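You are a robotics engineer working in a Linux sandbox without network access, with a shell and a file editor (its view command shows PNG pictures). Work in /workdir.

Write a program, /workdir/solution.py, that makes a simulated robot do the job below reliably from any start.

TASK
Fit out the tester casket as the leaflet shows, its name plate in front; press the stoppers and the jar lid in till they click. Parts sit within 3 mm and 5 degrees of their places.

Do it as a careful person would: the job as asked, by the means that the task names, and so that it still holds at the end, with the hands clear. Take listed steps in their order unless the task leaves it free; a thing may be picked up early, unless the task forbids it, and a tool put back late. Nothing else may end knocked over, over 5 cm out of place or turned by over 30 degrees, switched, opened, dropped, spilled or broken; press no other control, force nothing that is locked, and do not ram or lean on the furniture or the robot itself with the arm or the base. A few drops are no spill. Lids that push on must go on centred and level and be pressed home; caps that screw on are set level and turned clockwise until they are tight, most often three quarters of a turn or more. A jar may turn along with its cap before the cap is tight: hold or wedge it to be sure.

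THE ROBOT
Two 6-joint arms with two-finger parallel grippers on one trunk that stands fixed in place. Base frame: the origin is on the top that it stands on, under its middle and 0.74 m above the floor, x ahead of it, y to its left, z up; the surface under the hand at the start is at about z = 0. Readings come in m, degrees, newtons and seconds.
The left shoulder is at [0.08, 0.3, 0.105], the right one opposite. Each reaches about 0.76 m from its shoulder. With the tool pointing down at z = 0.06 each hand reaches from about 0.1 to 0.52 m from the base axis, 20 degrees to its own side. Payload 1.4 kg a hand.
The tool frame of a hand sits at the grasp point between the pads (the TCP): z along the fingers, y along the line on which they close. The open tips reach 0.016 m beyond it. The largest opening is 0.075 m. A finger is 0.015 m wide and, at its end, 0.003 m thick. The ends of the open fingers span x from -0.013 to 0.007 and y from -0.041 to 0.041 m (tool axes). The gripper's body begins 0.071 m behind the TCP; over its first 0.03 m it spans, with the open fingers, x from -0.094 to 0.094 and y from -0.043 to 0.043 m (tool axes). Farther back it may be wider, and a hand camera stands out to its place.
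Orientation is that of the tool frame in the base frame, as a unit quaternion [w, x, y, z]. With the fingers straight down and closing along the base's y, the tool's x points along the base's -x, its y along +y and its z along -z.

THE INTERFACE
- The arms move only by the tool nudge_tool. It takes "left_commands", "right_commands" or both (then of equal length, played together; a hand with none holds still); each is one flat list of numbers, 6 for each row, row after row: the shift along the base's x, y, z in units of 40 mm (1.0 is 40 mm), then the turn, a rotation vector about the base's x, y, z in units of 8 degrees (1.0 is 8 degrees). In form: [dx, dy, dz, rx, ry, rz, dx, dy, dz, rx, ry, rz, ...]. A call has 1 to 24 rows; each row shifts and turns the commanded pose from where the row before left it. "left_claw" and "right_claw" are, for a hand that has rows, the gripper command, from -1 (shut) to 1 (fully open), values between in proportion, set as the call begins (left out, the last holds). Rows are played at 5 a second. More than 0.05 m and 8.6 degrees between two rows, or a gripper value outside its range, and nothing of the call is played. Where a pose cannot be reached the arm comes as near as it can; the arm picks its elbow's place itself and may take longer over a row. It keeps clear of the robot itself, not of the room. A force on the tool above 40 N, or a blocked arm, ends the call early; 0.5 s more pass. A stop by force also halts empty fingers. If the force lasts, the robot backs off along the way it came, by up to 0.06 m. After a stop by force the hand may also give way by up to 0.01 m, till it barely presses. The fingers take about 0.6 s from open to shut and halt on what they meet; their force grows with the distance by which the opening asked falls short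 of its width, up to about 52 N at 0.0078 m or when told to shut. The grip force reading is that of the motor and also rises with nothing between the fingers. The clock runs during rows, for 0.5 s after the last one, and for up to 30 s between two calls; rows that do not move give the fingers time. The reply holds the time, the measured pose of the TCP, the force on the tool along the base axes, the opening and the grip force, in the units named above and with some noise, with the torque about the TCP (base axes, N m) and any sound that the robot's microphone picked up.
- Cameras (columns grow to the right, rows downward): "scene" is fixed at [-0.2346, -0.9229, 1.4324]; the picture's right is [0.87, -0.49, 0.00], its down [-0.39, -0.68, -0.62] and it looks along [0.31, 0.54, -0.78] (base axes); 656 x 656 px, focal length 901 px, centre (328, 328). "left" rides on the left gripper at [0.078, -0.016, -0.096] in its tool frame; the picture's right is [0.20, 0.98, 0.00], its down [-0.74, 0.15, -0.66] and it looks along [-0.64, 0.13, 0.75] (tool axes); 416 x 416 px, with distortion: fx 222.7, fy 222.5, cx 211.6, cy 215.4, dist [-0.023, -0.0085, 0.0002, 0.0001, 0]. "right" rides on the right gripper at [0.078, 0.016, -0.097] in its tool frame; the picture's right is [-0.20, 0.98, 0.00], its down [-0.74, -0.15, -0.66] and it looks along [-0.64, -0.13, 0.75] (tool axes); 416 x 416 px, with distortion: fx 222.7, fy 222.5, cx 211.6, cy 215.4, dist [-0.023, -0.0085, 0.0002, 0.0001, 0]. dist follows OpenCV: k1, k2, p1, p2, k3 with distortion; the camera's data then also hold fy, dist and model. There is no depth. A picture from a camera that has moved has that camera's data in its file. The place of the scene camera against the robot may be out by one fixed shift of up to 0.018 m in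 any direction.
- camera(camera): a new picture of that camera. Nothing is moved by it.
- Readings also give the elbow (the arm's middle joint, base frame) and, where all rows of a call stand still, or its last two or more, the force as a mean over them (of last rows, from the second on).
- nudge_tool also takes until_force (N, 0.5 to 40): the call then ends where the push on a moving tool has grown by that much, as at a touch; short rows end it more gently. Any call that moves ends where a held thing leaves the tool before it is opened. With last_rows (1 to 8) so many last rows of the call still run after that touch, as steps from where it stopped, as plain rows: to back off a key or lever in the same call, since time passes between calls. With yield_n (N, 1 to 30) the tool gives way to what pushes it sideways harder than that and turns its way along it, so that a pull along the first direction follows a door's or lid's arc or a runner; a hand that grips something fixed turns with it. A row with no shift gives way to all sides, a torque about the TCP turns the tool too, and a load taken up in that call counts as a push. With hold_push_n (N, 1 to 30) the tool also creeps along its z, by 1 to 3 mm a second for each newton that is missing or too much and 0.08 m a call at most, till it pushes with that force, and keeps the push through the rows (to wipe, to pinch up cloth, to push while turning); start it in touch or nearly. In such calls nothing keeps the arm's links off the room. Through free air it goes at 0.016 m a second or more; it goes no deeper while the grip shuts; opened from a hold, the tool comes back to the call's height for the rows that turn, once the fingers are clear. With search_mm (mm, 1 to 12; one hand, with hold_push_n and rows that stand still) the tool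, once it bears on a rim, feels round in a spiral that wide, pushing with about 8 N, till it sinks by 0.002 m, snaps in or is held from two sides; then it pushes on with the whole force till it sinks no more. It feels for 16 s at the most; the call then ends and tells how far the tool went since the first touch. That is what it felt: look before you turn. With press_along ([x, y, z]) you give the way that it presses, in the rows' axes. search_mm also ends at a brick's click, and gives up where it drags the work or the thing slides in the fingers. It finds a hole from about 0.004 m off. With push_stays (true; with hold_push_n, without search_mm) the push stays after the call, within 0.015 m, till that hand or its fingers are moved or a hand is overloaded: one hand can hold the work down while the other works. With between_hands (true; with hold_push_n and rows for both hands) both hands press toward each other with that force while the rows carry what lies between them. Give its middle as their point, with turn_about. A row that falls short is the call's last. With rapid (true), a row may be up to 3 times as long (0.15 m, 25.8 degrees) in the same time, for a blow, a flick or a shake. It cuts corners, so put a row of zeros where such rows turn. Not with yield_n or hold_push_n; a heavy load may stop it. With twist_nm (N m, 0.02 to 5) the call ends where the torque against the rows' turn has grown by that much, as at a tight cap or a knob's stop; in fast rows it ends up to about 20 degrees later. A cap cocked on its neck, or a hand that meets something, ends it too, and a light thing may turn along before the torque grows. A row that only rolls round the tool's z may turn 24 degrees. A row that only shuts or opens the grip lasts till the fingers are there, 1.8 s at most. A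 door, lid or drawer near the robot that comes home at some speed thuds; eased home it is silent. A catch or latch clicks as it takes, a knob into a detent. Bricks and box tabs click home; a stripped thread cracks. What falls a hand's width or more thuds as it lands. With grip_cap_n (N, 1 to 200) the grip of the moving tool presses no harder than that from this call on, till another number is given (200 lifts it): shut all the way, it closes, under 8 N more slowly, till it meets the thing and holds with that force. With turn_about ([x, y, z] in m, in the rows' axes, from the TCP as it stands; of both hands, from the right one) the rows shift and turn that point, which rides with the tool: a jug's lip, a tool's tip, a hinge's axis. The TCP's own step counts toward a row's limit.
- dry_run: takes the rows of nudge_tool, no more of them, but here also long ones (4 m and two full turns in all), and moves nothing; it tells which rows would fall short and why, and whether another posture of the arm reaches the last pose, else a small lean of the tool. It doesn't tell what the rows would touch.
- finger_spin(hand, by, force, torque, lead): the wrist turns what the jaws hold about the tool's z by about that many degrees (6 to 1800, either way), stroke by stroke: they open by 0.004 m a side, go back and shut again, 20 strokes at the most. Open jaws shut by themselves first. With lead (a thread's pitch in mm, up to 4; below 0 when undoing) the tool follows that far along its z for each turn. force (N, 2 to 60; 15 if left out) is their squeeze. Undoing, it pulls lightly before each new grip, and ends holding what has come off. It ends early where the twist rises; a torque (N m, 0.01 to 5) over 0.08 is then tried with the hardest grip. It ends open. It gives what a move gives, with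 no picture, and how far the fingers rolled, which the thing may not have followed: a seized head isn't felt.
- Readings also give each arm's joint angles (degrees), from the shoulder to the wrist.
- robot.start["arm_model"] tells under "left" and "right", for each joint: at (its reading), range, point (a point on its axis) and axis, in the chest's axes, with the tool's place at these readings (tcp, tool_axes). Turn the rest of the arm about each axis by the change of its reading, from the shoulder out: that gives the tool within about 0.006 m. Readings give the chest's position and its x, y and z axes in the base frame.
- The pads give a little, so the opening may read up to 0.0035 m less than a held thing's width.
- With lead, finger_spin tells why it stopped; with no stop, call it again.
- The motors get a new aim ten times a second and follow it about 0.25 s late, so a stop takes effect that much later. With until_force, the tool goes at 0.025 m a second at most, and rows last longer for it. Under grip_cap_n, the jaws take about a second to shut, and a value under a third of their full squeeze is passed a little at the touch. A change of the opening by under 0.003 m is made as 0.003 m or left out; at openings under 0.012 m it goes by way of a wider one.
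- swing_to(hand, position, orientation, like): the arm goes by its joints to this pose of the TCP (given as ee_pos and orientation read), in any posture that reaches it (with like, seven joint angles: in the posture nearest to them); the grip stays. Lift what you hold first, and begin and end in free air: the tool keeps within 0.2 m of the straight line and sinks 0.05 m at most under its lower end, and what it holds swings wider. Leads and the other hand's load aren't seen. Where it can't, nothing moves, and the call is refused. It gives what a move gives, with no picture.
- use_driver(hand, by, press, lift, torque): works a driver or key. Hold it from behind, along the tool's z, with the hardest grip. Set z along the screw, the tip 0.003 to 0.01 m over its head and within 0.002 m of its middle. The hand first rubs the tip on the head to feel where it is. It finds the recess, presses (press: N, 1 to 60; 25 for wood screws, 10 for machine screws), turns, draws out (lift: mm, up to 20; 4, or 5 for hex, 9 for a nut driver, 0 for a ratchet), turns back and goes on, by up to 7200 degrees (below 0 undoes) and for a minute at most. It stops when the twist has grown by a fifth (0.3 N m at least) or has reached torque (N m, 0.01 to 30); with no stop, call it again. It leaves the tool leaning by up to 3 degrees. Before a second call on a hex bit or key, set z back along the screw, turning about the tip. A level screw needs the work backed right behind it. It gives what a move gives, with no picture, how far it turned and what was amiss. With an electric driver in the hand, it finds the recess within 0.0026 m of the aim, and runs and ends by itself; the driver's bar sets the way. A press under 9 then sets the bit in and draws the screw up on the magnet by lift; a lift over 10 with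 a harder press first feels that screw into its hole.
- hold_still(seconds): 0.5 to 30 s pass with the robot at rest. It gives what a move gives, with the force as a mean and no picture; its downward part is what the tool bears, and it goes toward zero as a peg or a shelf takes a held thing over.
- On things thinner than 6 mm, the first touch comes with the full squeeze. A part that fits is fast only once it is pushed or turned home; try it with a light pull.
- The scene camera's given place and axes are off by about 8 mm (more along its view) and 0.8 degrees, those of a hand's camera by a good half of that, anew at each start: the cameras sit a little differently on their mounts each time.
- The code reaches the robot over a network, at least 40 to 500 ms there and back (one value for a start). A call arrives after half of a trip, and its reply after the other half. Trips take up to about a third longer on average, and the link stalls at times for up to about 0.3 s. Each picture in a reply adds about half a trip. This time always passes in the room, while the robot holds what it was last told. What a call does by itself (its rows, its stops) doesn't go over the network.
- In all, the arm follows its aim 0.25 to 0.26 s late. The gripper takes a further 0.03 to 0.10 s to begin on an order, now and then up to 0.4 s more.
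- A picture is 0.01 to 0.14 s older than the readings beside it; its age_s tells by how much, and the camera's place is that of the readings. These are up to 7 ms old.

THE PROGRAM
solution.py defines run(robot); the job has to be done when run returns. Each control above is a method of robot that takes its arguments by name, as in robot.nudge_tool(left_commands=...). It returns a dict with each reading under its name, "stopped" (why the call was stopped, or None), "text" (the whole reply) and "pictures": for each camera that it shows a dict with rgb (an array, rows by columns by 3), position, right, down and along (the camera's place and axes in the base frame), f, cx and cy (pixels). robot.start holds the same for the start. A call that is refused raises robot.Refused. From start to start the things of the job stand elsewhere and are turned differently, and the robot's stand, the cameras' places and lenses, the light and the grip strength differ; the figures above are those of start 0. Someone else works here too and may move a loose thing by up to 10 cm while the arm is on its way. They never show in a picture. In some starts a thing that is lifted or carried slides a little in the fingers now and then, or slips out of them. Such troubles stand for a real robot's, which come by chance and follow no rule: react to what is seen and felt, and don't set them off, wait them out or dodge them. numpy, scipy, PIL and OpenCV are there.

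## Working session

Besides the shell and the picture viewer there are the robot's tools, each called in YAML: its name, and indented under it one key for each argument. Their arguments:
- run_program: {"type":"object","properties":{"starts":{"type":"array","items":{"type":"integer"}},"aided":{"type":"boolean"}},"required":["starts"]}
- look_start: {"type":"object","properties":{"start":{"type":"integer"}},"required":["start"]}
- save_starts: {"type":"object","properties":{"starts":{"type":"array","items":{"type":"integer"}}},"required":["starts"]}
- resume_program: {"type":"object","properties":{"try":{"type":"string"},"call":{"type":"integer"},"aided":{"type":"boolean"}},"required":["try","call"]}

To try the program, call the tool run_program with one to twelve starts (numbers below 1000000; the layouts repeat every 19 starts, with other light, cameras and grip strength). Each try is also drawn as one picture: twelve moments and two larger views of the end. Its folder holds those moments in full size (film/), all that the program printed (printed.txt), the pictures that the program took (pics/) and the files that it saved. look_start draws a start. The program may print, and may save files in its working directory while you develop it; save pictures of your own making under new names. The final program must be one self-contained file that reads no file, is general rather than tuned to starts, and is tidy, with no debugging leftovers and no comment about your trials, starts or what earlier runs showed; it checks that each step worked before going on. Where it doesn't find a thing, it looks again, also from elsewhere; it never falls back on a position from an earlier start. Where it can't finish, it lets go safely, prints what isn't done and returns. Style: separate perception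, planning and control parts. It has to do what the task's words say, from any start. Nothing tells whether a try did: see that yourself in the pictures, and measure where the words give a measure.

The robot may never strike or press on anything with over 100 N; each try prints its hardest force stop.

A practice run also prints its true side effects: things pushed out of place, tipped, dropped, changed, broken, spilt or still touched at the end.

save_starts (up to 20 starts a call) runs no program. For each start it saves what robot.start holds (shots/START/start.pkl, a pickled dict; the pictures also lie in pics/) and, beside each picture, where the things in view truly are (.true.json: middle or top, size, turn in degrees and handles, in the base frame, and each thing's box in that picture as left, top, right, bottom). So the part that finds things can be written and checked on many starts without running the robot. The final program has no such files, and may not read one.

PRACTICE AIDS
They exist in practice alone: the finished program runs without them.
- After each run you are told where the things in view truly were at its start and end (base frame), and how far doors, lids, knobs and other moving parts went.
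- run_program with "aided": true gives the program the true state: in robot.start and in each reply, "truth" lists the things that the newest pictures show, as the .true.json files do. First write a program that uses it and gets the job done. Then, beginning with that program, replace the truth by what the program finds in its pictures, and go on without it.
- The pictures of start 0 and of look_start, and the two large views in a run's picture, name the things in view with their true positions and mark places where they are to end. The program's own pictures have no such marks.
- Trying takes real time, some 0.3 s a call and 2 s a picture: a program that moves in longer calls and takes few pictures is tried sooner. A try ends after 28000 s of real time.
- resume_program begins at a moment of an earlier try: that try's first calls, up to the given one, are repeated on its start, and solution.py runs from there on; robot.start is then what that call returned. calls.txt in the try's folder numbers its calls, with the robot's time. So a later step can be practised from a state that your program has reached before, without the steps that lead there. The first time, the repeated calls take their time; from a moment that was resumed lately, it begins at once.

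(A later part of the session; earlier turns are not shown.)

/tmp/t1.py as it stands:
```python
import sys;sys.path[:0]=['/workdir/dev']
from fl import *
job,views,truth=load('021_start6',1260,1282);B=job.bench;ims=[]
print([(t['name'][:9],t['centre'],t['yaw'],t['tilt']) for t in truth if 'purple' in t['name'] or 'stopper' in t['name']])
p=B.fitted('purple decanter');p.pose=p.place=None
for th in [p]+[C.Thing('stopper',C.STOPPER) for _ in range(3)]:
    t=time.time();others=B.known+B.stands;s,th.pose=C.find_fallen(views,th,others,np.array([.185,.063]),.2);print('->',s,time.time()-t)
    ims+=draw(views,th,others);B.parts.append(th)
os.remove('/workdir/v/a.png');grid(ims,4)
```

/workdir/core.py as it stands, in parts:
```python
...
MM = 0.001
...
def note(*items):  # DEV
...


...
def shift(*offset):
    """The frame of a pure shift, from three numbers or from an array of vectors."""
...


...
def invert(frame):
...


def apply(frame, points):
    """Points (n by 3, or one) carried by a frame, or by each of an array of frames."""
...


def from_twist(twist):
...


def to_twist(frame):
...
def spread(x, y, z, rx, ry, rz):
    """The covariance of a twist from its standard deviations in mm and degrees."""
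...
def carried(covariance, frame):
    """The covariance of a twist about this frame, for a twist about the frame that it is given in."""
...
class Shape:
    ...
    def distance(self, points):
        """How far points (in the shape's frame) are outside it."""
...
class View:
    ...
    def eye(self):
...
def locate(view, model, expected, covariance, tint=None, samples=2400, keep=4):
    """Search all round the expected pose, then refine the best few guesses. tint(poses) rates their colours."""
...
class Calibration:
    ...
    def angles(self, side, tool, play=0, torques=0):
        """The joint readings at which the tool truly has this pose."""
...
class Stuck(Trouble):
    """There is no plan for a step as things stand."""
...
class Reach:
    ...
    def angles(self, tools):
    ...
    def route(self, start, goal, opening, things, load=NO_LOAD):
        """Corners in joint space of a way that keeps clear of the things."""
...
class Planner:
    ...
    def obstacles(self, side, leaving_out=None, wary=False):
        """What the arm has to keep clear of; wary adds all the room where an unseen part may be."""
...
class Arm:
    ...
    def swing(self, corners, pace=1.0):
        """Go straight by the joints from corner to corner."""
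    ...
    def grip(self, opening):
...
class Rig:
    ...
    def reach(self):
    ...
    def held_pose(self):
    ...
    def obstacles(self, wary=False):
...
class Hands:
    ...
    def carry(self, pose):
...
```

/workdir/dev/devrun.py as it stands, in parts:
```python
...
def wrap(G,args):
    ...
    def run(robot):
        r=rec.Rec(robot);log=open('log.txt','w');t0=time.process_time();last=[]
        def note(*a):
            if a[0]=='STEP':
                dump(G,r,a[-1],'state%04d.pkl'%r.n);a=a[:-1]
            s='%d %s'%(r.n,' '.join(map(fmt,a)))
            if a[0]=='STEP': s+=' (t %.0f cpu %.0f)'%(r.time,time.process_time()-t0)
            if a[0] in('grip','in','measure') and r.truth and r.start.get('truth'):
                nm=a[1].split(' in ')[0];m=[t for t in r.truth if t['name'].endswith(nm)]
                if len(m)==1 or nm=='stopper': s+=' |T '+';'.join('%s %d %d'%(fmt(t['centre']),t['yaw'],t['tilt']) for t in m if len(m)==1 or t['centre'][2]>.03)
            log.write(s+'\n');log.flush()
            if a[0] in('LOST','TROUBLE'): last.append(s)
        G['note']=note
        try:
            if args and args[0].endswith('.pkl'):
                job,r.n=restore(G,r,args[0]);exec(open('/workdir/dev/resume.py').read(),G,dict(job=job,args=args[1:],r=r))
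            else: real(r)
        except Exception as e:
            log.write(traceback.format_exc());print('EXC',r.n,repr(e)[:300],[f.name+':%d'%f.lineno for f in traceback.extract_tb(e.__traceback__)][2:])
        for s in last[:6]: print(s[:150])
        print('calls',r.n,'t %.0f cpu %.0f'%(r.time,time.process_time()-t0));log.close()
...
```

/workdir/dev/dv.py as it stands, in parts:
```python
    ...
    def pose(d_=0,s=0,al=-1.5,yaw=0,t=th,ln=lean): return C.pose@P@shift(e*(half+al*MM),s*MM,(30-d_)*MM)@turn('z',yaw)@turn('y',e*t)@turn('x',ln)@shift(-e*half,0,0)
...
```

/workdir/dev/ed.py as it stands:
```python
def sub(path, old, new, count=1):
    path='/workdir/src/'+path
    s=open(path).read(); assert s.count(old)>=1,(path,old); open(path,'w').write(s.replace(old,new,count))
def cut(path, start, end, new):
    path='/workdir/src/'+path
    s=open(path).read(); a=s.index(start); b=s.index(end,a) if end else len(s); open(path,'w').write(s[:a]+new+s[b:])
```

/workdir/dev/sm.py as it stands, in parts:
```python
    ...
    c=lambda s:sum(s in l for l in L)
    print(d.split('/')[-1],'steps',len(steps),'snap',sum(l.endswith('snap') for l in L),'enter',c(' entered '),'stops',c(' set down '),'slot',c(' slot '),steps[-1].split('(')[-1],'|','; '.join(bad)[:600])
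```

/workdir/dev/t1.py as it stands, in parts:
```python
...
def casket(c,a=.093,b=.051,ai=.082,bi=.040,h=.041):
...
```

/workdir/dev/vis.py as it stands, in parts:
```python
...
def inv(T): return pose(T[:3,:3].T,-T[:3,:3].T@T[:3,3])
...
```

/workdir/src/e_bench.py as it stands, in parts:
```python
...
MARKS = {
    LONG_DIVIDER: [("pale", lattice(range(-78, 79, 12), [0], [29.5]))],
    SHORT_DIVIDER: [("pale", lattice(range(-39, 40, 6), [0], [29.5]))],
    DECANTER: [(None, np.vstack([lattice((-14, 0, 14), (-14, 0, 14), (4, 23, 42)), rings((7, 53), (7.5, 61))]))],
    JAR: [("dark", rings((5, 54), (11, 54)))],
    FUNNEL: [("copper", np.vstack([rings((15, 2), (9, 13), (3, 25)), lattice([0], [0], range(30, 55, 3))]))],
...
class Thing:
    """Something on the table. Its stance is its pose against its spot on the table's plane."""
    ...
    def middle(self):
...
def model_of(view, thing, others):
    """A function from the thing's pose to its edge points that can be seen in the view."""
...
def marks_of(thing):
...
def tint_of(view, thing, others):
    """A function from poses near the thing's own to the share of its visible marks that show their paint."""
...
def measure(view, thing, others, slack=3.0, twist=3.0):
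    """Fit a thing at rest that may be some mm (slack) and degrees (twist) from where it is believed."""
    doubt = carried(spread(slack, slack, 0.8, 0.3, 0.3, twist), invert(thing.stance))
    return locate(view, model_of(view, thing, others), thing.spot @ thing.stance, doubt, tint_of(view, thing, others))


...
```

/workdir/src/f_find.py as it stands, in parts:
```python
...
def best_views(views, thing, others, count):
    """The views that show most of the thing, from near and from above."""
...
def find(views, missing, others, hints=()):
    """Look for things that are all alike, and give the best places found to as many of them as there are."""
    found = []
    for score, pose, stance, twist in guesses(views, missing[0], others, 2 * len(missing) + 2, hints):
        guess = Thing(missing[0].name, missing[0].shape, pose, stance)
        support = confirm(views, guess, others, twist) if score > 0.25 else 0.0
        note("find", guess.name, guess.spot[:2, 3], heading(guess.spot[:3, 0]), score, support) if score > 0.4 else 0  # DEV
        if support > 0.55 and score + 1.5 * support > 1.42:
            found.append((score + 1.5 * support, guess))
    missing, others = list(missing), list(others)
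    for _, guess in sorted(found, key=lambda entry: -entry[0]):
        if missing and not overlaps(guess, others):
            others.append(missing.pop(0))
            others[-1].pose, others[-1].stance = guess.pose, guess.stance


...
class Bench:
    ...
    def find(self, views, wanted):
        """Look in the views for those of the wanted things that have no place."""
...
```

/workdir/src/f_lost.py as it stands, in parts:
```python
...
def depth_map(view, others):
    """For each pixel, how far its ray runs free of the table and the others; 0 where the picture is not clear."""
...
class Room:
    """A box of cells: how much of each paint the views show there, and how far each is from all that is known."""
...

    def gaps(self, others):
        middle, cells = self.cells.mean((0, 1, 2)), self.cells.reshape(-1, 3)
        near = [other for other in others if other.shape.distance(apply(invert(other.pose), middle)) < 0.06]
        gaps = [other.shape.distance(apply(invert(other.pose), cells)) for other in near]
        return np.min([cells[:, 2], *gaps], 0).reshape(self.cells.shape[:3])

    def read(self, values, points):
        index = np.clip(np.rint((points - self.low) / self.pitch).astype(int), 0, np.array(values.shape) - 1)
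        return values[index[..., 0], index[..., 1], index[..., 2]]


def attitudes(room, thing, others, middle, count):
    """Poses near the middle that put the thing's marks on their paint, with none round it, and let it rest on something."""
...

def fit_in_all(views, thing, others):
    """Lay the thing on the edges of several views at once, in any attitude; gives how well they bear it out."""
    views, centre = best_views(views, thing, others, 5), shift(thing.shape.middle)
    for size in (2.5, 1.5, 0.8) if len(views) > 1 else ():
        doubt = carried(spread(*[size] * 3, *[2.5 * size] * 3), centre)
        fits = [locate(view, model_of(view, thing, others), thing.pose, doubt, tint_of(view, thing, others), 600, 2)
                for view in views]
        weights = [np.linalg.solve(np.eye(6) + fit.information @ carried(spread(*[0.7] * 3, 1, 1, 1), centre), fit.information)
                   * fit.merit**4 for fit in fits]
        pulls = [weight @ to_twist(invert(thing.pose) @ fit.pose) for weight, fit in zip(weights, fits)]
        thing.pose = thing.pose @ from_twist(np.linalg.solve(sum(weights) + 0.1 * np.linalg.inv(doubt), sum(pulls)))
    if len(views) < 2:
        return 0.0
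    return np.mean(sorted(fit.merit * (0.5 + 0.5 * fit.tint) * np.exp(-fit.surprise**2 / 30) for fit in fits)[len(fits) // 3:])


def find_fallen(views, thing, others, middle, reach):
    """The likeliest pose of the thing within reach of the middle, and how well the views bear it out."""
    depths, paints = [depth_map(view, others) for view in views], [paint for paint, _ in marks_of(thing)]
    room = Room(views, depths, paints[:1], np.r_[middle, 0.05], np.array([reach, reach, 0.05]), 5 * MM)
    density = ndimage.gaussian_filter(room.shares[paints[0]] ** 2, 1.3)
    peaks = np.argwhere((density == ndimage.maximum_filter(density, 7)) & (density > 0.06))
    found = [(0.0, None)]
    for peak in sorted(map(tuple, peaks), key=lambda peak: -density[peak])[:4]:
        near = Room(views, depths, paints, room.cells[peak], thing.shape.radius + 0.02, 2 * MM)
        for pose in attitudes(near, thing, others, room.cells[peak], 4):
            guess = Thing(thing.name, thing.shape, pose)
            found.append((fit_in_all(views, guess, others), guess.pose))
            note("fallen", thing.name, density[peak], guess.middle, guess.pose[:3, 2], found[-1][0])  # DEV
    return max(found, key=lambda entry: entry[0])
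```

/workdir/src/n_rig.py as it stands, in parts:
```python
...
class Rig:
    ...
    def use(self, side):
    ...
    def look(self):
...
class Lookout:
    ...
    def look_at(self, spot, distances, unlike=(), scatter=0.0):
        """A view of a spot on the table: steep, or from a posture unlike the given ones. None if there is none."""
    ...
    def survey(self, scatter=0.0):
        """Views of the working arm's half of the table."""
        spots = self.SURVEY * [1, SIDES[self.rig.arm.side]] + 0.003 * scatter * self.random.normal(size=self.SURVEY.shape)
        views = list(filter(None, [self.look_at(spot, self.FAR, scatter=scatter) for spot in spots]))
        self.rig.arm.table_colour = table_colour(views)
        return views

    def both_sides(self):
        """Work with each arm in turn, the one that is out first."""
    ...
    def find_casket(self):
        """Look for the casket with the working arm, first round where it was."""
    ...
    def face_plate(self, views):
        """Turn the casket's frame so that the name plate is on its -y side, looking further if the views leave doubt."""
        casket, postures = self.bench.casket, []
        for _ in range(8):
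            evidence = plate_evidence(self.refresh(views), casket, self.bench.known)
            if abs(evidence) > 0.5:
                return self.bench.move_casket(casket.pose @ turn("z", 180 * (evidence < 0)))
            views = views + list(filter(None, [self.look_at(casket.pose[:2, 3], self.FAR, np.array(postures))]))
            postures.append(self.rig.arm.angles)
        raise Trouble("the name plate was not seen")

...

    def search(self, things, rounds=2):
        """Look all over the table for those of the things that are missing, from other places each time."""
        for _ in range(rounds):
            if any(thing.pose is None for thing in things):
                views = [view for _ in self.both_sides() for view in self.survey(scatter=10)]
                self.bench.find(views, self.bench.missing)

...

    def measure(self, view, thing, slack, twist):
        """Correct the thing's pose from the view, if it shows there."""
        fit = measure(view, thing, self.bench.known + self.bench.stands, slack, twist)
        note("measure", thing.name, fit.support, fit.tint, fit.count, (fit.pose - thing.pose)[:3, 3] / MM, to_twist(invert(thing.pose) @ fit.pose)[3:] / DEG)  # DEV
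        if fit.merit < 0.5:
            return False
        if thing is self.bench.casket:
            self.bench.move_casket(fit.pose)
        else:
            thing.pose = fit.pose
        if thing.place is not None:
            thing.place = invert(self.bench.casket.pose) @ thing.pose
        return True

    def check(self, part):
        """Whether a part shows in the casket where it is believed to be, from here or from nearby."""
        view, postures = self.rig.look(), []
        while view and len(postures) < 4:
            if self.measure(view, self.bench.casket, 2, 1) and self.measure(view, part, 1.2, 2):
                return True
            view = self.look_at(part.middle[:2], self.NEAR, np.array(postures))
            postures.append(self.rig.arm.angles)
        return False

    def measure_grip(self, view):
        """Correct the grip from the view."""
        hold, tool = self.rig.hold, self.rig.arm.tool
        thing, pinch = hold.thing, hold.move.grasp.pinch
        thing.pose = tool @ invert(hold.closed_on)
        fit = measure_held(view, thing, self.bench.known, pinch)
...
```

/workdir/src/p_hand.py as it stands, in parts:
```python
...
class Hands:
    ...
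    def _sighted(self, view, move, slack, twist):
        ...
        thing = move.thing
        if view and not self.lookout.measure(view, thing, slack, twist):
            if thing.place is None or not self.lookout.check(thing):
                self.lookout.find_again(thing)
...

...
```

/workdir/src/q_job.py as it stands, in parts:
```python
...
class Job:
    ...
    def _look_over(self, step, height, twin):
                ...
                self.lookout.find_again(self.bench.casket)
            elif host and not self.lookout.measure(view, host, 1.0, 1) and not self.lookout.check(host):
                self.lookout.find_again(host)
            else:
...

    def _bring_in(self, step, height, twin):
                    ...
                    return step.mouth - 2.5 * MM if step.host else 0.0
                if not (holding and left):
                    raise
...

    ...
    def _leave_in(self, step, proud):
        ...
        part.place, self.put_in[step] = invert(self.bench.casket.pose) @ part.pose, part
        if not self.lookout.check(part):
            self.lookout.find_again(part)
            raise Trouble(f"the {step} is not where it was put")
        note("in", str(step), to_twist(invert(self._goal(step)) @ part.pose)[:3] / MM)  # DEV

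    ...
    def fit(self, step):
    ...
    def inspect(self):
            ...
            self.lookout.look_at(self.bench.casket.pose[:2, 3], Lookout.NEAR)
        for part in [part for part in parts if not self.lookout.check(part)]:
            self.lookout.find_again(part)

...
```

View /workdir/v/a.png

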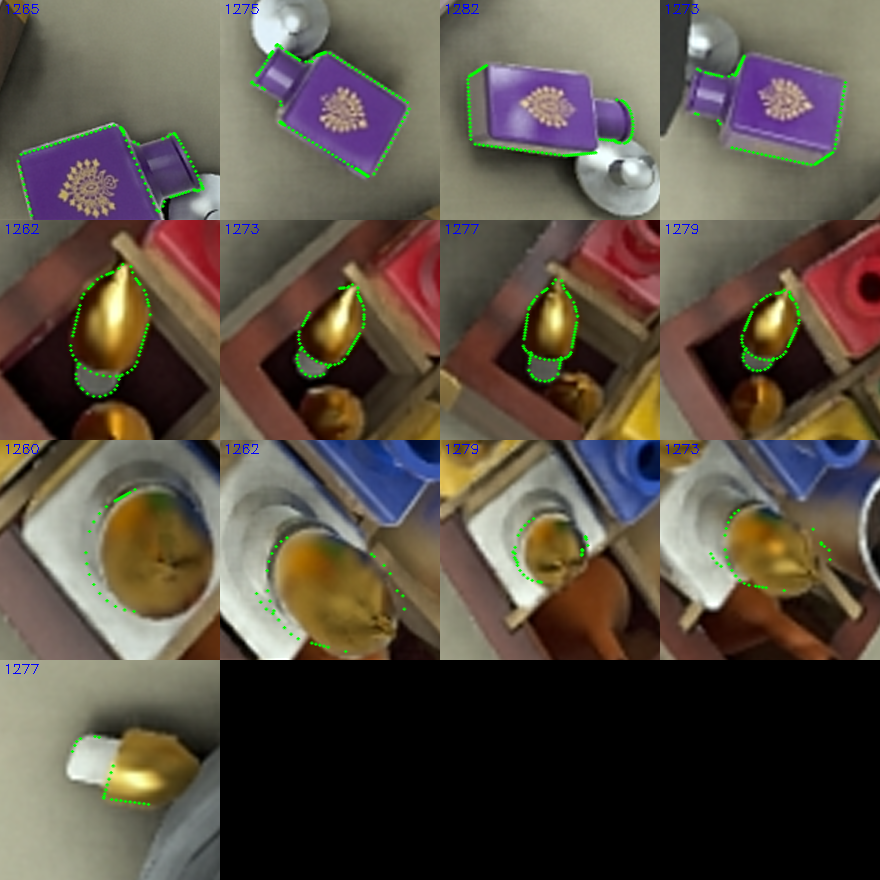

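```bash
cd /workdir && cat > /tmp/e4.py <<'EOF'
import sys; sys.path.insert(0,'/workdir/dev')
from ed import *
cut('f_lost.py','    def gaps(self','    def read','''    def gaps(self, others):
        cells = self.cells.reshape(-1, 3)
        gaps = cells[:, 2].copy()
        for other in others:
            near = np.flatnonzero(np.linalg.norm(cells - other.middle, axis=1) < other.shape.radius + 0.02)
            gaps[near] = np.minimum(gaps[near], other.shape.distance(apply(invert(other.pose), cells[near])))
        return gaps.reshape(self.cells.shape[:3])

''')
cut('f_lost.py','def fit_in_all',None,'''def fit_in_all(views, thing, others):
    """Lay the thing on the edges of several views at once, in any attitude; gives how well they bear it out."""
    views, centre = best_views(views, thing, others, 5), shift(thing.shape.middle)
    if len(views) < 2:
        return 0.0
    view_error = carried(spread(0.7, 0.7, 0.7, 1, 1, 1), centre)
    for size in (2.5, 1.5, 0.8):
        doubt = carried(spread(*[size] * 3, *[2.5 * size] * 3), centre)
        fits = [locate(view, model_of(view, thing, others), thing.pose, doubt, tint_of(view, thing, others), 600, 2)
                for view in views]
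        weights = [np.linalg.solve(np.eye(6) + fit.information @ view_error, fit.information) * fit.merit**4 for fit in fits]
        pulls = [weight @ to_twist(invert(thing.pose) @ fit.pose) for weight, fit in zip(weights, fits)]
        thing.pose = thing.pose @ from_twist(np.linalg.solve(sum(weights) + 0.1 * np.linalg.inv(doubt), sum(pulls)))
    marks = apply(thing.pose, marks_of(thing)[0][1])
    if min(marks[:, 2].min(), *(other.shape.distance(apply(invert(other.pose), marks)).min() for other in others)) < -2 * MM:
        return 0.0
    return np.mean(sorted(fit.merit * (0.5 + 0.5 * fit.tint) * np.exp(-fit.surprise**2 / 30) for fit in fits)[len(fits) // 3:])


def fallen_guesses(views, thing, others, middle, reach):
    """Where and how the thing may lie within reach of the middle, the likeliest first."""
    depths, paints = [depth_map(view, others) for view in views], [paint for paint, _ in marks_of(thing)]
    room = Room(views, depths, paints[:1], np.r_[middle, 0.05], np.array([reach, reach, 0.05]), 5 * MM)
    density = ndimage.gaussian_filter(room.shares[paints[0]] ** 2 * (room.gaps(others) > 3 * MM), 1.3)
    peaks = np.argwhere((density == ndimage.maximum_filter(density, 7)) & (density > 0.05))
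    found = []
    for peak in sorted(map(tuple, peaks), key=lambda peak: -density[peak])[:5]:
        near = Room(views, depths, paints, room.cells[peak], thing.shape.radius + 0.02, 2 * MM)
        tried = [Thing(thing.name, thing.shape, pose) for pose in attitudes(near, thing, others, room.cells[peak], 4)]
        found.append(max([(fit_in_all(views, guess, others), guess) for guess in tried], key=lambda entry: entry[0]))
        note("fallen", thing.name, density[peak], found[-1][1].middle, found[-1][1].pose[:3, 2], found[-1][0])  # DEV
    return sorted(found, key=lambda entry: -entry[0])
''')
cut('n_rig.py','    def search(self','    def measure(self','''    def _look_round(self, spots, distances, scatter=0.0):
        return list(filter(None, [self.look_at(spot, distances, scatter=scatter) for spot in spots]))

    def _find_fallen(self, thing, views, middle, reach):
        """Look in the views for a part that may lie anyhow, and go closer to make sure of it."""
        others = self.bench.known + self.bench.stands
        for score, guess in fallen_guesses(views, thing, others, middle, reach)[:2]:
            if score < 0.3:
                break
            self.rig.use(self.rig.arm.side if self.rig.hold or abs(guess.middle[1]) < 0.08 else "left" if guess.middle[1] > 0 else "right")
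            close = self._look_round(guess.middle[:2] + 0.3 * self.AROUND, self.NEAR, scatter=12)
            for score, guess in fallen_guesses(close, thing, others, guess.middle[:2], 0.03)[:1]:
                if score > 0.5:
                    thing.pose, thing.stance, thing.fallen = guess.pose, invert(shift(guess.middle * [1, 1, 0])) @ guess.pose, True
                    return

    def search(self, things, rounds=2):
        """Look all over the table for those of the things that are missing, from other places each time."""
        for _ in range(rounds):
            if any(thing.pose is None for thing in things):
                views = [view for _ in self.both_sides() for view in self.survey(scatter=10)]
                self.bench.find(views, self.bench.missing)
                for thing in [thing for thing in things if thing.pose is None and thing.shape in MARKS][:2]:
                    self._find_fallen(thing, views, np.array([0.3, 0]), 0.6)

    def find_again(self, thing):
        """Find a thing that is not where it was."""
        note("LOST", thing.name, thing.pose[:3, 3])  # DEV
        if thing is self.bench.casket:
            return self.find_casket()
        spot, thing.pose, thing.place = thing.middle[:2], None, None
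        views = self._look_round(spot + self.AROUND, self.FAR)
        self.bench.find(views, self.bench.missing)
        if thing.pose is None:
            self._find_fallen(thing, views, spot, 0.2)
        self.search([thing])
        note("FOUND", thing.name, thing.pose is not None and thing.middle, thing.pose is not None and thing.pose[:3, 2], thing.fallen)  # DEV

''')
sub('n_rig.py','''        views = list(filter(None, [self.look_at(spot, self.FAR, scatter=scatter) for spot in spots]))
''','''        views = self._look_round(spots, self.FAR, scatter)
''')
sub('n_rig.py','''            views = views + list(filter(None, [self.look_at(casket.pose[:2, 3], self.FAR, np.array(postures))]))''','''            views = views + list(filter(None, [self.look_at(casket.pose[:2, 3], self.FAR, np.array(postures))]))''')
sub('f_find.py','''others[-1].pose, others[-1].stance = guess.pose, guess.stance''','''others[-1].pose, others[-1].stance, others[-1].fallen = guess.pose, guess.stance, False''')
cut('n_rig.py','    def check(self','    def measure_grip','''    def unseen(self, parts):
        """Those of the parts that do not show in the casket where they are believed to be, from here or from nearby."""
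        view, postures = self.rig.look(), []
        while view:
            if self.measure(view, self.bench.casket, 2, 1):
                parts = [part for part in parts if not self.measure(view, part, 1.2, 2)]
            if not parts or len(postures) == 3:
                break
            view = self.look_at(parts[0].middle[:2], self.NEAR, np.array(postures))
            postures.append(self.rig.arm.angles)
        return parts

''')
sub('p_hand.py','if thing.place is None or not self.lookout.check(thing):','if thing.place is None or self.lookout.unseen([thing]):')
sub('q_job.py','''and not self.lookout.check(host):
                self.lookout.find_again(host)''','''and self.lookout.unseen([host]):
                raise Stuck(f"the {host.name} is not in its cell")''')
sub('q_job.py','''                if not (holding and left):''','''                if isinstance(trouble, Stuck) or not (holding and left):''')
sub('q_job.py','if not self.lookout.check(part):\n            self.lookout.find_again(part)\n            raise','if self.lookout.unseen([part]):\n            self.lookout.find_again(part)\n            raise')
sub('q_job.py','''        for part in [part for part in parts if not self.lookout.check(part)]:
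            self.lookout.find_again(part)''','''            for part in self.lookout.unseen(parts):
                self.lookout.find_again(part)''')
EOF
python3 /tmp/e4.py && python3 build.py && grep -n "def spot" -A3 src/e_bench.py && sed -i 's/s,th.pose=C.find_fallen(views,th,others,np.array(\[.185,.063\]),.2)/s,g=C.fallen_guesses(views,th,others,np.array([.185,.063]),.2)[0];th.pose=g.pose/' /tmp/t1.py && python3 /tmp/t1.py
```

```text
61:    def spot(self):
62-        return flattened(self.pose @ invert(self.stance))
63-
64-    @property
[('purple de', [0.216, 0.157, 0.018], 50.0, 90), ('decanter ', [0.192, 0.071, 0.025], 117.0, 44), ('decanter ', [0.002, 0.064, 0.009], -161.0, 90), ('decanter ', [0.175, 0.052, 0.027], 113.0, 0)]
fallen purple decanter 0.62 [0.216 0.157 0.017] [-0.653 0.758 0.002] 0.00
fallen purple decanter 0.58 [0.225 0.150 0.027] [0.5 -0.3 -0.8] 0.47
fallen purple decanter 0.15 [0.087 0.177 0.065] [0.666 -0.551 0.503] 0.23
fallen purple decanter 0.06 [0.153 0.163 0.038] [-0.4 -0.1 0.9] 0.21
-> 0.46662827407778357 12.982918500900269
fallen stopper 0.31 [0.178 0.023 0.051] [0.4 0.9 -0.2] 0.00
fallen stopper 0.15 [0.193 0.072 0.028] [0.554 0.394 0.733] 0.61
fallen stopper 0.11 [0.007 0.060 0.024] [-0.1 0.6 -0.8] 0.00
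fallen stopper 0.09 [0.166 -0.099 0.016] [0.4 -0.3 -0.9] 0.33
fallen stopper 0.08 [0.067 0.079 0.084] [1.0 0.3 0.0] 0.06
-> 0.6096880382693958 14.451488018035889
fallen stopper 0.31 [0.178 0.023 0.051] [0.4 0.9 -0.2] 0.00
fallen stopper 0.11 [0.007 0.060 0.024] [-0.1 0.6 -0.8] 0.00
fallen stopper 0.09 [0.166 -0.099 0.016] [0.4 -0.3 -0.9] 0.33
fallen stopper 0.08 [0.067 0.079 0.084] [1.0 0.3 0.0] 0.06
fallen stopper 0.07 [0.395 0.049 0.050] [-0.278 -0.670 0.689] 0.11
-> 0.3333770696432524 13.301222085952759
fallen stopper 0.31 [0.178 0.023 0.051] [0.4 0.9 -0.2] 0.00
fallen stopper 0.11 [0.007 0.060 0.024] [-0.1 0.6 -0.8] 0.00
fallen stopper 0.08 [0.067 0.079 0.084] [1.0 0.3 0.0] 0.06
fallen stopper 0.07 [0.395 0.049 0.050] [-0.278 -0.670 0.689] 0.11
fallen stopper 0.07 [0.150 -0.012 0.028] [0.0 -1.0 0.2] 0.38
-> 0.3790766887207363 14.182955026626587
```

```bash
cd /workdir && cat > /tmp/e5.py <<'EOF'
import sys; sys.path.insert(0,'/workdir/dev')
from ed import *
sub('f_lost.py','''    if min(marks[:, 2].min(), *(other.shape.distance(apply(invert(other.pose), marks)).min() for other in others)) < -2 * MM:
''','''    if np.any([other.shape.distance(apply(invert(other.pose), marks)) < -MM for other in others], 0).mean() > 0.2:
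''')
sub('e_bench.py','''    doubt = carried(spread(slack, slack, 0.8, 0.3, 0.3, twist), invert(thing.stance))
''','''    lean = 1.5 if thing.fallen else 0.3
    doubt = carried(spread(slack, slack, 0.8, lean, lean, twist), invert(thing.stance))
''')
EOF
python3 /tmp/e5.py; cat > /tmp/e6.py <<'EOF'
p='/workdir/dev/devrun.py';s=open(p).read()
s=s.replace("""        G['note']=note
""","""        G['note']=note
        if 'drop' in args:
            import drops;drops.install(G,r,note)
""").replace("if a[0] in('LOST','TROUBLE'): last.append(s)","if a[0] in('LOST','TROUBLE','FOUND','DROP'): last.append(s)").replace("if a[0] in('grip','in','measure') and","if a[0] in('grip','in','measure','FOUND') and").replace("for s in last[:6]: print(s[:150])","for s in last[:3]: print(s[:110])")
open(p,'w').write(s)
EOF
python3 /tmp/e6.py; cat > dev/drops.py <<'EOF'
"""practice only: open the hand part way through some carries, to test the recovery"""
import numpy as np
def install(G,r,note):
    rng=np.random.default_rng(int(abs(r.start['left_ee_pos'][0])*1e5+abs(r.start['right_ee_pos'][2])*1e6));carry=G['Hands'].carry
    left={'decanter':2,'stopper':1,'funnel':1,'lid':1}
    def dropping(self,pose):
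        rig=self.rig;kind=rig.hold.thing.name.split()[-1]
        if left.get(kind) and rng.random()<{'decanter':.4,'stopper':.2}.get(kind,.6):
            left[kind]-=1;goal=rig.reach.angles(pose@rig.hold.grip)
            way=np.vstack([rig.arm.angles,rig.reach.route(rig.arm.angles,goal,rig.arm.opening,rig.obstacles(),rig.load)])
            s=rng.uniform(.15,.9)*(len(way)-1);k=int(s);rig.arm.swing(np.vstack([way[1:k+1],way[k]+(s-k)*(way[k+1]-way[k])]),pace=.6)
            note('DROP',rig.hold.thing.name,rig.held_pose[:3,3]);rig.arm.grip(rig.hold.move.opening);rig.arm.grip(0)
            raise G['Trouble']('test drop')
        return carry(self,pose)
    G['Hands'].carry=dropping
EOF
python3 build.py && python3 /tmp/t1.py | grep -e '->'
```

```text
-> 0.5645039713550009 13.142525672912598
-> 0.6096880382693958 15.120519876480103
-> 0.5504847269251242 14.479058742523193
-> 0.4680889700649866 15.536773681640625
```

run_program:
  starts: [9,10,11,12,13]
  aided: true

```text
start 9: the program ran to its end; ended at 1939 s after 1167 calls; force stops 0; side effects: none; picture: runs/022_start9/film.png
truly, at the start (base frame, m): tester casket middle [0.334, -0.026, 0.021], turned 3.0 degrees; long divider middle [0.473, -0.21, 0.022], turned -90.0 degrees; short divider middle [0.425, -0.158, 0.022], turned -90.0 degrees; short divider middle [0.425, -0.262, 0.022], turned -90.0 degrees; short divider middle [0.377, -0.21, 0.022], turned -90.0 degrees; red decanter middle [0.618, 0.376, 0.032], turned 97.0 degrees; green decanter middle [0.389, 0.183, 0.032], turned -61.0 degrees; blue decanter middle [0.155, 0.359, 0.032], turned -10.0 degrees; purple decanter middle [0.195, 0.213, 0.032], turned -14.0 degrees; yellow decanter middle [0.503, 0.277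, 0.032], turned 171.0 degrees; white decanter middle [0.436, 0.442, 0.032], turned -167.0 degrees; oudh jar middle [0.314, 0.248, 0.028], turned -18.0 degrees; copper funnel middle [0.361, 0.089, 0.028], turned -20.0 degrees; decanter stopper middle [0.503, 0.016, 0.009], turned 86.0 degrees; decanter stopper middle [0.24, 0.103, 0.009], turned -36.0 degrees; decanter stopper middle [0.195, 0.047, 0.009], turned -28.0 degrees
truly, at the end (base frame, m): tester casket middle [0.211, 0.009, 0.021], turned -90.0 degrees; long divider middle [0.21, 0.009, 0.025], turned 90.0 degrees; short divider middle [0.21, 0.009, 0.025], turned 180.0 degrees; short divider middle [0.21, -0.033, 0.025], turned 180.0 degrees; short divider middle [0.211, 0.052, 0.025], turned 180.0 degrees; red decanter middle [0.231, 0.073, 0.042], turned 0.0 degrees; green decanter middle [0.231, 0.03, 0.042], turned -90.0 degrees; blue decanter middle [0.23, -0.011, 0.042], turned 180.0 degrees; purple decanter middle [0.19, 0.073, 0.042], turned -1.0 degrees; yellow decanter middle [0.189, 0.03, 0.042], turned 90.0 degrees; white decanter middle [0.189, -0.012, 0.042], turned 87.0 degrees; oudh jar middle [0.232, -0.055, 0.038], turned 87.0 degrees; copper funnel middle [0.19, -0.054, 0.038], turned -69.0 degrees; decanter stopper middle [0.23, -0.011, 0.079], turned -1.0 degrees; decanter stopper middle [0.189, -0.012, 0.079], turned -18.0 degrees; decanter stopper middle [0.19, 0.073, 0.079], turned -1.0 degrees
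calls 1167 t 1939 cpu 93

start 10: the program ran to its end; ended at 1828 s after 1107 calls; force stops 0; side effects: none; picture: runs/022_start10/film.png
truly, at the start (base frame, m): tester casket middle [0.355, -0.035, 0.021], turned -83.0 degrees; long divider middle [0.474, -0.301, 0.022], turned -75.0 degrees; short divider middle [0.414, -0.263, 0.022], turned -75.0 degrees; short divider middle [0.441, -0.363, 0.022], turned -75.0 degrees; short divider middle [0.381, -0.325, 0.022], turned -75.0 degrees; red decanter middle [0.507, -0.082, 0.032], turned 71.0 degrees; green decanter middle [0.411, 0.185, 0.032], turned -121.0 degrees; blue decanter middle [0.468, 0.078, 0.032], turned -174.0 degrees; purple decanter middle [0.091, 0.114, 0.032], turned -81.0 degrees; yellow decanter middle [0.334, 0.146, 0.032], turned 96.0 degrees; white decanter middle [0.489, -0.003, 0.032], turned 37.0 degrees; oudh jar middle [0.464, 0.395, 0.028], turned -93.0 degrees; copper funnel middle [0.533, 0.289, 0.028], turned 173.0 degrees; decanter stopper middle [0.24, -0.273, 0.009], turned 143.0 degrees; decanter stopper middle [0.278, -0.494, 0.009], turned 59.0 degrees; decanter stopper middle [0.291, -0.53, 0.009], turned 150.0 degrees
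truly, at the end (base frame, m): tester casket middle [0.207, -0.001, 0.021], turned -90.0 degrees; long divider middle [0.207, -0.001, 0.025], turned -90.0 degrees; short divider middle [0.207, -0.001, 0.025], turned 180.0 degrees; short divider middle [0.207, 0.041, 0.025], turned 0.0 degrees; short divider middle [0.207, -0.043, 0.025], turned 0.0 degrees; red decanter middle [0.227, 0.061, 0.042], turned 90.0 degrees; green decanter middle [0.228, 0.02, 0.042], turned -90.0 degrees; blue decanter middle [0.226, -0.022, 0.042], turned 90.0 degrees; purple decanter middle [0.185, 0.062, 0.042], turned -91.0 degrees; yellow decanter middle [0.185, 0.019, 0.042], turned 0.0 degrees; white decanter middle [0.185, -0.023, 0.042], turned 0.0 degrees; oudh jar middle [0.229, -0.065, 0.038], turned -167.0 degrees; copper funnel middle [0.185, -0.065, 0.038], turned 57.0 degrees; decanter stopper middle [0.185, -0.023, 0.079], turned -16.0 degrees; decanter stopper middle [0.226, -0.022, 0.079], turned -104.0 degrees; decanter stopper middle [0.185, 0.019, 0.08], turned 60.0 degrees
calls 1107 t 1828 cpu 115

start 11: the program ran to its end; ended at 2132 s after 1042 calls; force stops 0; side effects: none; picture: runs/022_start11/film.png
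truly, at the start (base frame, m): tester casket middle [0.256, -0.05, 0.021], turned -149.0 degrees; long divider middle [0.467, -0.282, 0.022], turned -97.0 degrees; short divider middle [0.426, -0.224, 0.022], turned -97.0 degrees; short divider middle [0.413, -0.328, 0.022], turned -97.0 degrees; short divider middle [0.372, -0.27, 0.022], turned -97.0 degrees; red decanter middle [0.514, 0.281, 0.032], turned 135.0 degrees; green decanter middle [0.213, 0.364, 0.032], turned -45.0 degrees; blue decanter middle [0.064, 0.07, 0.032], turned -144.0 degrees; purple decanter middle [0.398, 0.195, 0.032], turned -78.0 degrees; yellow decanter middle [0.439, 0.373, 0.032], turned -33.0 degrees; white decanter middle [0.444, -0.001, 0.032], turned -106.0 degrees; oudh jar middle [0.204, 0.12, 0.028], turned 102.0 degrees; copper funnel middle [0.168, 0.253, 0.028], turned 8.0 degrees; decanter stopper middle [0.486, -0.438, 0.009], turned 159.0 degrees; decanter stopper middle [0.541, -0.368, 0.009], turned -112.0 degrees; decanter stopper middle [0.255, -0.476, 0.009], turned -179.0 degrees
truly, at the end (base frame, m): tester casket middle [0.206, -0.012, 0.021], turned -90.0 degrees; long divider middle [0.206, -0.012, 0.025], turned 90.0 degrees; short divider middle [0.206, -0.011, 0.025], turned -180.0 degrees; short divider middle [0.206, 0.03, 0.025], turned -180.0 degrees; short divider middle [0.206, -0.054, 0.025], turned -179.0 degrees; red decanter middle [0.225, 0.05, 0.042], turned 91.0 degrees; green decanter middle [0.227, 0.01, 0.042], turned -179.0 degrees; blue decanter middle [0.226, -0.032, 0.042], turned -90.0 degrees; purple decanter middle [0.185, 0.052, 0.042], turned -90.0 degrees; yellow decanter middle [0.184, 0.009, 0.042], turned -90.0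 degrees; white decanter middle [0.184, -0.034, 0.042], turned -89.0 degrees; oudh jar middle [0.226, -0.073, 0.038], turned 145.0 degrees; copper funnel middle [0.185, -0.073, 0.038], turned 21.0 degrees; decanter stopper middle [0.185, 0.052, 0.079], turned 105.0 degrees; decanter stopper middle [0.226, -0.032, 0.079], turned -106.0 degrees; decanter stopper middle [0.184, 0.009, 0.079], turned 16.0 degrees
calls 1042 t 2132 cpu 87

start 12: the program ran to its end; ended at 2435 s after 1190 calls; force stops 0; side effects: none; picture: runs/022_start12/film.png
truly, at the start (base frame, m): tester casket middle [0.422, -0.003, 0.021], turned -141.0 degrees; long divider middle [0.455, -0.354, 0.022], turned -94.0 degrees; short divider middle [0.411, -0.299, 0.022], turned -94.0 degrees; short divider middle [0.403, -0.402, 0.022], turned -94.0 degrees; short divider middle [0.359, -0.347, 0.022], turned -94.0 degrees; red decanter middle [0.271, 0.018, 0.032], turned -28.0 degrees; green decanter middle [0.566, 0.183, 0.032], turned 126.0 degrees; blue decanter middle [0.182, 0.255, 0.032], turned 59.0 degrees; purple decanter middle [0.393, 0.289, 0.032], turned 92.0 degrees; yellow decanter middle [0.136, -0.008, 0.032], turned 1.0 degrees; white decanter middle [0.327, 0.138, 0.032], turned -81.0 degrees; oudh jar middle [0.199, -0.022, 0.028], turned -148.0 degrees; copper funnel middle [0.362, 0.198, 0.028], turned -80.0 degrees; decanter stopper middle [0.187, -0.243, 0.009], turned -43.0 degrees; decanter stopper middle [0.531, -0.421, 0.009], turned 137.0 degrees; decanter stopper middle [0.506, -0.155, 0.009], turned -123.0 degrees
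truly, at the end (base frame, m): tester casket middle [0.217, -0.003, 0.021], turned -90.0 degrees; long divider middle [0.217, -0.003, 0.025], turned -90.0 degrees; short divider middle [0.217, -0.002, 0.025], turned 180.0 degrees; short divider middle [0.217, -0.045, 0.025], turned 0.0 degrees; short divider middle [0.217, 0.039, 0.025], turned 0.0 degrees; red decanter middle [0.237, 0.06, 0.042], turned -180.0 degrees; green decanter middle [0.237, 0.019, 0.042], turned 90.0 degrees; blue decanter middle [0.237, -0.022, 0.042], turned -90.0 degrees; purple decanter middle [0.195, 0.06, 0.042], turned 0.0 degrees; yellow decanter middle [0.196, 0.018, 0.042], turned 90.0 degrees; white decanter middle [0.197, -0.025, 0.042], turned -179.0 degrees; oudh jar middle [0.237, -0.065, 0.038], turned -178.0 degrees; copper funnel middle [0.195, -0.066, 0.038], turned 29.0 degrees; decanter stopper middle [0.237, -0.022, 0.079], turned -15.0 degrees; decanter stopper middle [0.237, 0.06, 0.079], turned 104.0 degrees; decanter stopper middle [0.195, 0.06, 0.079], turned 67.0 degrees
81 LOST red decanter [0.272 0.018 -0.000]
93 FOUND red decanter [0.277 -0.047 0.032] [0.0 0.0 1.0] False |T [0.277 -0.046 0.032] -33 0
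calls 1190 t 2434 cpu 133

start 13: the program ran to its end; ended at 2805 s after 1570 calls; force stops 0; side effects: none; picture: runs/022_start13/film.png
truly, at the start (base frame, m): tester casket middle [0.256, -0.136, 0.021], turned -30.0 degrees; long divider middle [0.432, -0.356, 0.022], turned -92.0 degrees; short divider middle [0.386, -0.302, 0.022], turned -92.0 degrees; short divider middle [0.382, -0.406, 0.022], turned -92.0 degrees; short divider middle [0.336, -0.352, 0.022], turned -92.0 degrees; red decanter middle [0.539, 0.269, 0.032], turned 110.0 degrees; green decanter middle [0.403, 0.032, 0.032], turned -42.0 degrees; blue decanter middle [0.161, 0.085, 0.032], turned 122.0 degrees; purple decanter middle [0.178, 0.153, 0.032], turned 110.0 degrees; yellow decanter middle [0.33, 0.045, 0.032], turned 37.0 degrees; white decanter middle [0.275, 0.137, 0.032], turned -98.0 degrees; oudh jar middle [0.523, 0.169, 0.028], turned 49.0 degrees; copper funnel middle [0.338, 0.219, 0.028], turned -3.0 degrees; decanter stopper middle [0.175, -0.319, 0.009], turned -21.0 degrees; decanter stopper middle [0.492, -0.36, 0.009], turned -56.0 degrees; decanter stopper middle [0.233, -0.518, 0.009], turned -174.0 degrees
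truly, at the end (base frame, m): tester casket middle [0.208, 0.001, 0.021], turned -90.0 degrees; long divider middle [0.208, 0.001, 0.025], turned -90.0 degrees; short divider middle [0.208, 0.043, 0.025], turned 180.0 degrees; short divider middle [0.208, -0.041, 0.025], turned 0.0 degrees; short divider middle [0.208, 0.001, 0.025], turned 0.0 degrees; red decanter middle [0.228, 0.064, 0.042], turned 0.0 degrees; green decanter middle [0.231, 0.023, 0.042], turned -90.0 degrees; blue decanter middle [0.23, -0.021, 0.042], turned 180.0 degrees; purple decanter middle [0.186, 0.065, 0.042], turned -180.0 degrees; yellow decanter middle [0.186, 0.022, 0.042], turned 0.0 degrees; white decanter middle [0.187, -0.019, 0.042], turned 178.0 degrees; oudh jar middle [0.228, -0.063, 0.038], turned 80.0 degrees; copper funnel middle [0.187, -0.062, 0.038], turned -48.0 degrees; decanter stopper middle [0.23, -0.021, 0.079], turned -75.0 degrees; decanter stopper middle [0.186, 0.022, 0.079], turned 29.0 degrees; decanter stopper middle [0.228, 0.064, 0.079], turned 75.0 degrees
92 TROUBLE the left arm was stopped (stopped in row 7 (left hand): the held thing left the tool; the commanded
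95 LOST blue decanter [0.162 0.086 0.030]
114 FOUND blue decanter [0.131 0.129 0.015] [-0.661 0.751 -0.001] True |T [0.130 0.128 0.018] -64 90
calls 1570 t 2805 cpu 209
```

```bash
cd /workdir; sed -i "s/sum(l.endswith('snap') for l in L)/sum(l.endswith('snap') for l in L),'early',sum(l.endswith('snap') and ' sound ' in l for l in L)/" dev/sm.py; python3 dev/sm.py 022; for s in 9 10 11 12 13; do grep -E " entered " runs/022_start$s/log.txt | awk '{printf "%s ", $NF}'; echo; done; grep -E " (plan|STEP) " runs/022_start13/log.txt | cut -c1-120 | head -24
```

```text
022_start10 steps 21 snap 7 early 0 enter 20 stops 6 slot 30 t 1818 cpu 114) | 
022_start11 steps 21 snap 7 early 0 enter 19 stops 5 slot 28 t 2119 cpu 86) | 
022_start12 steps 21 snap 7 early 0 enter 22 stops 9 slot 31 t 2423 cpu 132) | 81 LOST red decanter [0.272 0.018 -0.000]
022_start13 steps 24 snap 7 early 0 enter 68 stops 11 slot 31 t 2788 cpu 208) | 92 the left arm was stopped (stopped in row 7 (left hand): the held th; 95 LOST blue decanter [0.162 0.086 0.030]; 438 the blue decanter did not go in; 486 the blue decanter did not go in; 539 the blue decanter did not go in; 539 the blue decanter did not go in; 557 LOST blue decanter [0.338 -0.060 0.000]; 679 the blue decanter did not go in; 729 the blue decanter did not go in; 777 the blue decanter did not go in; 777 the blue decanter did not go in
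022_start9 steps 21 snap 7 early 0 enter 22 stops 7 slot 34 t 1930 cpu 92) | 
0.68 11.40 10.98 9.58 10.48 11.04 11.93 10.01 10.59 3.27 6.04 4.23 4.77 3.07 5.36 3.44 5.15 4.88 0.93 1.37 1.19 4.93 
8.11 9.43 9.92 10.62 9.73 10.97 10.57 9.97 3.43 4.70 3.47 4.64 4.15 4.22 4.66 4.14 0.50 0.30 0.44 4.57 
9.52 10.28 10.00 10.47 8.40 10.85 10.69 9.70 -2.40 2.36 4.55 3.48 4.68 4.58 2.98 4.94 4.56 3.79 5.00 
11.49 13.33 8.86 10.38 1.33 12.14 9.23 9.85 8.48 3.72 -0.65 3.63 -2.49 3.19 5.11 2.78 5.44 2.35 4.57 3.23 5.12 4.04 
10.16 10.03 -19.49 -0.82 1.05 0.67 0.97 1.38 0.36 1.43 -0.12 1.00 0.94 1.00 1.24 1.20 0.61 0.96 1.33 1.19 1.15 0.80 0.61 1.27 1.21 1.41 2.32 1.76 0.96 0.37 1.13 0.39 2.02 0.45 1.30 0.95 1.54 0.50 0.78 0.54 1.47 1.58 0.95 0.70 1.34 0.98 0.31 1.13 0.98 1.32 12.33 9.82 11.32 10.08 9.71 10.34 3.73 3.33 5.52 -1.56 3.45 5.71 2.72 5.01 4.59 2.98 5.00 3.91 
76 STEP casket (t 158 cpu 27)
76 plan blue decanter left 1.67 False tilt 0.00 0.00 [0.161 0.085] [0.100 0.120]
114 STEP casket (t 245 cpu 42)
114 plan casket right 0.09 True tilt 0.00 0 [0.256 -0.137] [0.210 0.000]
161 STEP long divider (t 353 cpu 48)
161 plan long divider right 0.86 True tilt 0.00 0.00 [0.431 -0.356] [0.209 0.001]
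195 STEP short divider (t 418 cpu 50)
195 plan short divider right 1.28 True tilt 15.00 0.00 [0.336 -0.354] [0.209 0.001]
228 STEP short divider (t 476 cpu 51)
228 plan short divider right 1.30 True tilt 15.00 0.00 [0.385 -0.303] [0.210 0.043]
262 STEP short divider (t 538 cpu 52)
262 plan short divider right 1.26 True tilt 15.00 0.00 [0.382 -0.405] [0.210 -0.041]
295 STEP funnel (t 593 cpu 53)
295 plan funnel left 0.54 True tilt 0.00 0.00 [0.339 0.221] [0.188 -0.062]
323 STEP jar (t 639 cpu 55)
323 plan jar left 1.23 True tilt 30.00 0.00 [0.524 0.169] [0.230 -0.063]
353 STEP blue decanter (t 692 cpu 56)
353 plan blue decanter left 6.00 False tilt 60.00 2 [0.152 0.105] [0.250 0.239]
376 plan blue decanter left 0.32 True tilt 15.00 0.00 [0.248 0.237] [0.229 -0.020]
553 STEP blue decanter (t 1019 cpu 65)
553 plan blue decanter right 0.42 True tilt 15.00 0.00 [0.338 -0.060] [0.230 -0.020]
579 plan blue decanter right 6.41 False tilt 45.00 2 [0.335 -0.079] [0.310 -0.045]
593 plan blue decanter right 5.79 False tilt 45.00 2 [0.337 -0.078] [0.310 -0.045]
596 plan blue decanter right 4.99 False tilt 60.00 2 [0.348 -0.068] [0.355 -0.074]
```

```bash
cd /workdir && ls runs/022_start10/ runs/022_start10/film | tr '\n' ' '; grep -E " (sound|press|pressed|in stopper|in lid) " runs/022_start10/log.txt | cut -c1-100 | tail -62 | awk 'NR<=22 || NR>=48'
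```

```text
runs/022_start10/: calls.txt film film.png log.txt pics printed.txt rec.pkl solution.py state0073.pkl state0120.pkl state0156.pkl state0190.pkl state0225.pkl state0256.pkl state0285.pkl state0312.pkl state0340.pkl state0370.pkl state0398.pkl state0424.pkl state0453.pkl state0482.pkl state0579.pkl state0680.pkl state0768.pkl state0860.pkl state0947.pkl state1007.pkl state1102.pkl  runs/022_start10/film: 00_0s.png 01_56s.png 02_112s.png 03_172s.png 04_274s.png 05_428s.png 06_660s.png 07_858s.png 08_1073s.png 09_1255s.png 10_1558s.png 11_1828s.png 831 sound 5 [-0.1 0.5 8.5] 3.01 [2.5 2.4 3.9] 
832 sound 8 [0.5 0.9 8.2] 3.34 [-0.8 0.0 7.1] 
833 sound 11 [-0.6 2.1 7.3] 4.22 [-0.2 2.0 12.9] 
838 in stopper of the blue decanter [-0.3 -0.2 7.3]
849 press 3 [0.0 -0.0 5.9] [-0.9 0.3 8.8] 
850 press 6 [0.1 -0.3 5.9] [-0.4 -0.4 13.4] 
851 press 9 [-0.7 -0.5 5.8] [0.2 -2.4 15.5] 
852 press 12 [-1.2 -0.9 5.1] [1.2 -2.2 17.9] 
853 press 15 [-1.5 -0.7 2.4] [-1.2 0.5 17.9] snap
854 press 18 [-2.0 -0.2 1.6] [-0.7 0.5 21.4] 
856 pressed [-0.3 -0.1 1.4]
860 in stopper of the blue decanter [-0.0 -1.5 -0.4]
913 sound 2 [-2.2 0.7 11.6] -0.09 [0.4 0.2 5.9] 
921 sound 2 [-0.2 0.9 8.9] 2.61 [-4.4 2.0 2.5] 
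922 sound 5 [0.8 0.4 6.8] 4.66 [4.2 0.7 5.6] 
927 in stopper of the green decanter [-1.7 0.0 7.9]
936 press 3 [-0.1 0.0 5.7] [2.6 -1.5 9.6] 
937 press 6 [0.0 -0.1 5.2] [1.1 -1.4 11.8] 
938 press 9 [-0.7 -0.1 5.0] [0.5 -0.2 14.1] 
939 press 12 [-1.0 -0.3 4.2] [-0.9 -0.4 16.1] 
940 press 15 [-1.6 -0.3 1.2] [-1.6 2.4 16.4] snap
941 press 18 [-1.9 0.2 1.2] [-1.4 0.7 18.9] 
1062 sound 8 [-0.5 1.6 6.0] 0.47 [-1.6 3.6 6.8] 
1063 sound 11 [-0.2 1.9 6.1] 0.44 [-1.4 0.9 12.2] 
1071 sound 2 [-0.2 -0.9 2.1] 4.39 [1.0 -4.1 3.3] 
1072 sound 5 [0.3 -1.3 2.4] 4.11 [0.1 -1.5 2.4] 
1073 sound 8 [0.4 -1.8 1.9] 4.57 [-1.2 4.5 4.0] 
1078 in lid of the jar [1.2 1.0 2.6]
1090 press 3 [-0.2 1.3 2.0] [1.7 2.7 7.6] 
1091 press 6 [-0.4 1.7 2.4] [-0.8 0.3 11.3] 
1092 press 9 [-1.0 1.9 2.6] [0.4 0.3 13.2] 
1093 press 12 [-1.3 2.5 2.5] [0.6 -0.1 16.8] 
1094 press 15 [-1.4 2.9 2.7] [0.4 -0.2 19.9] 
1095 press 18 [-1.7 2.5 2.4] [0.2 -1.0 21.5] snap
1096 press 21 [-1.3 1.5 -0.3] [-0.9 0.1 23.4] 
1098 pressed [-0.7 1.5 0.9]
1102 in lid of the jar [0.8 1.8 1.1]
```

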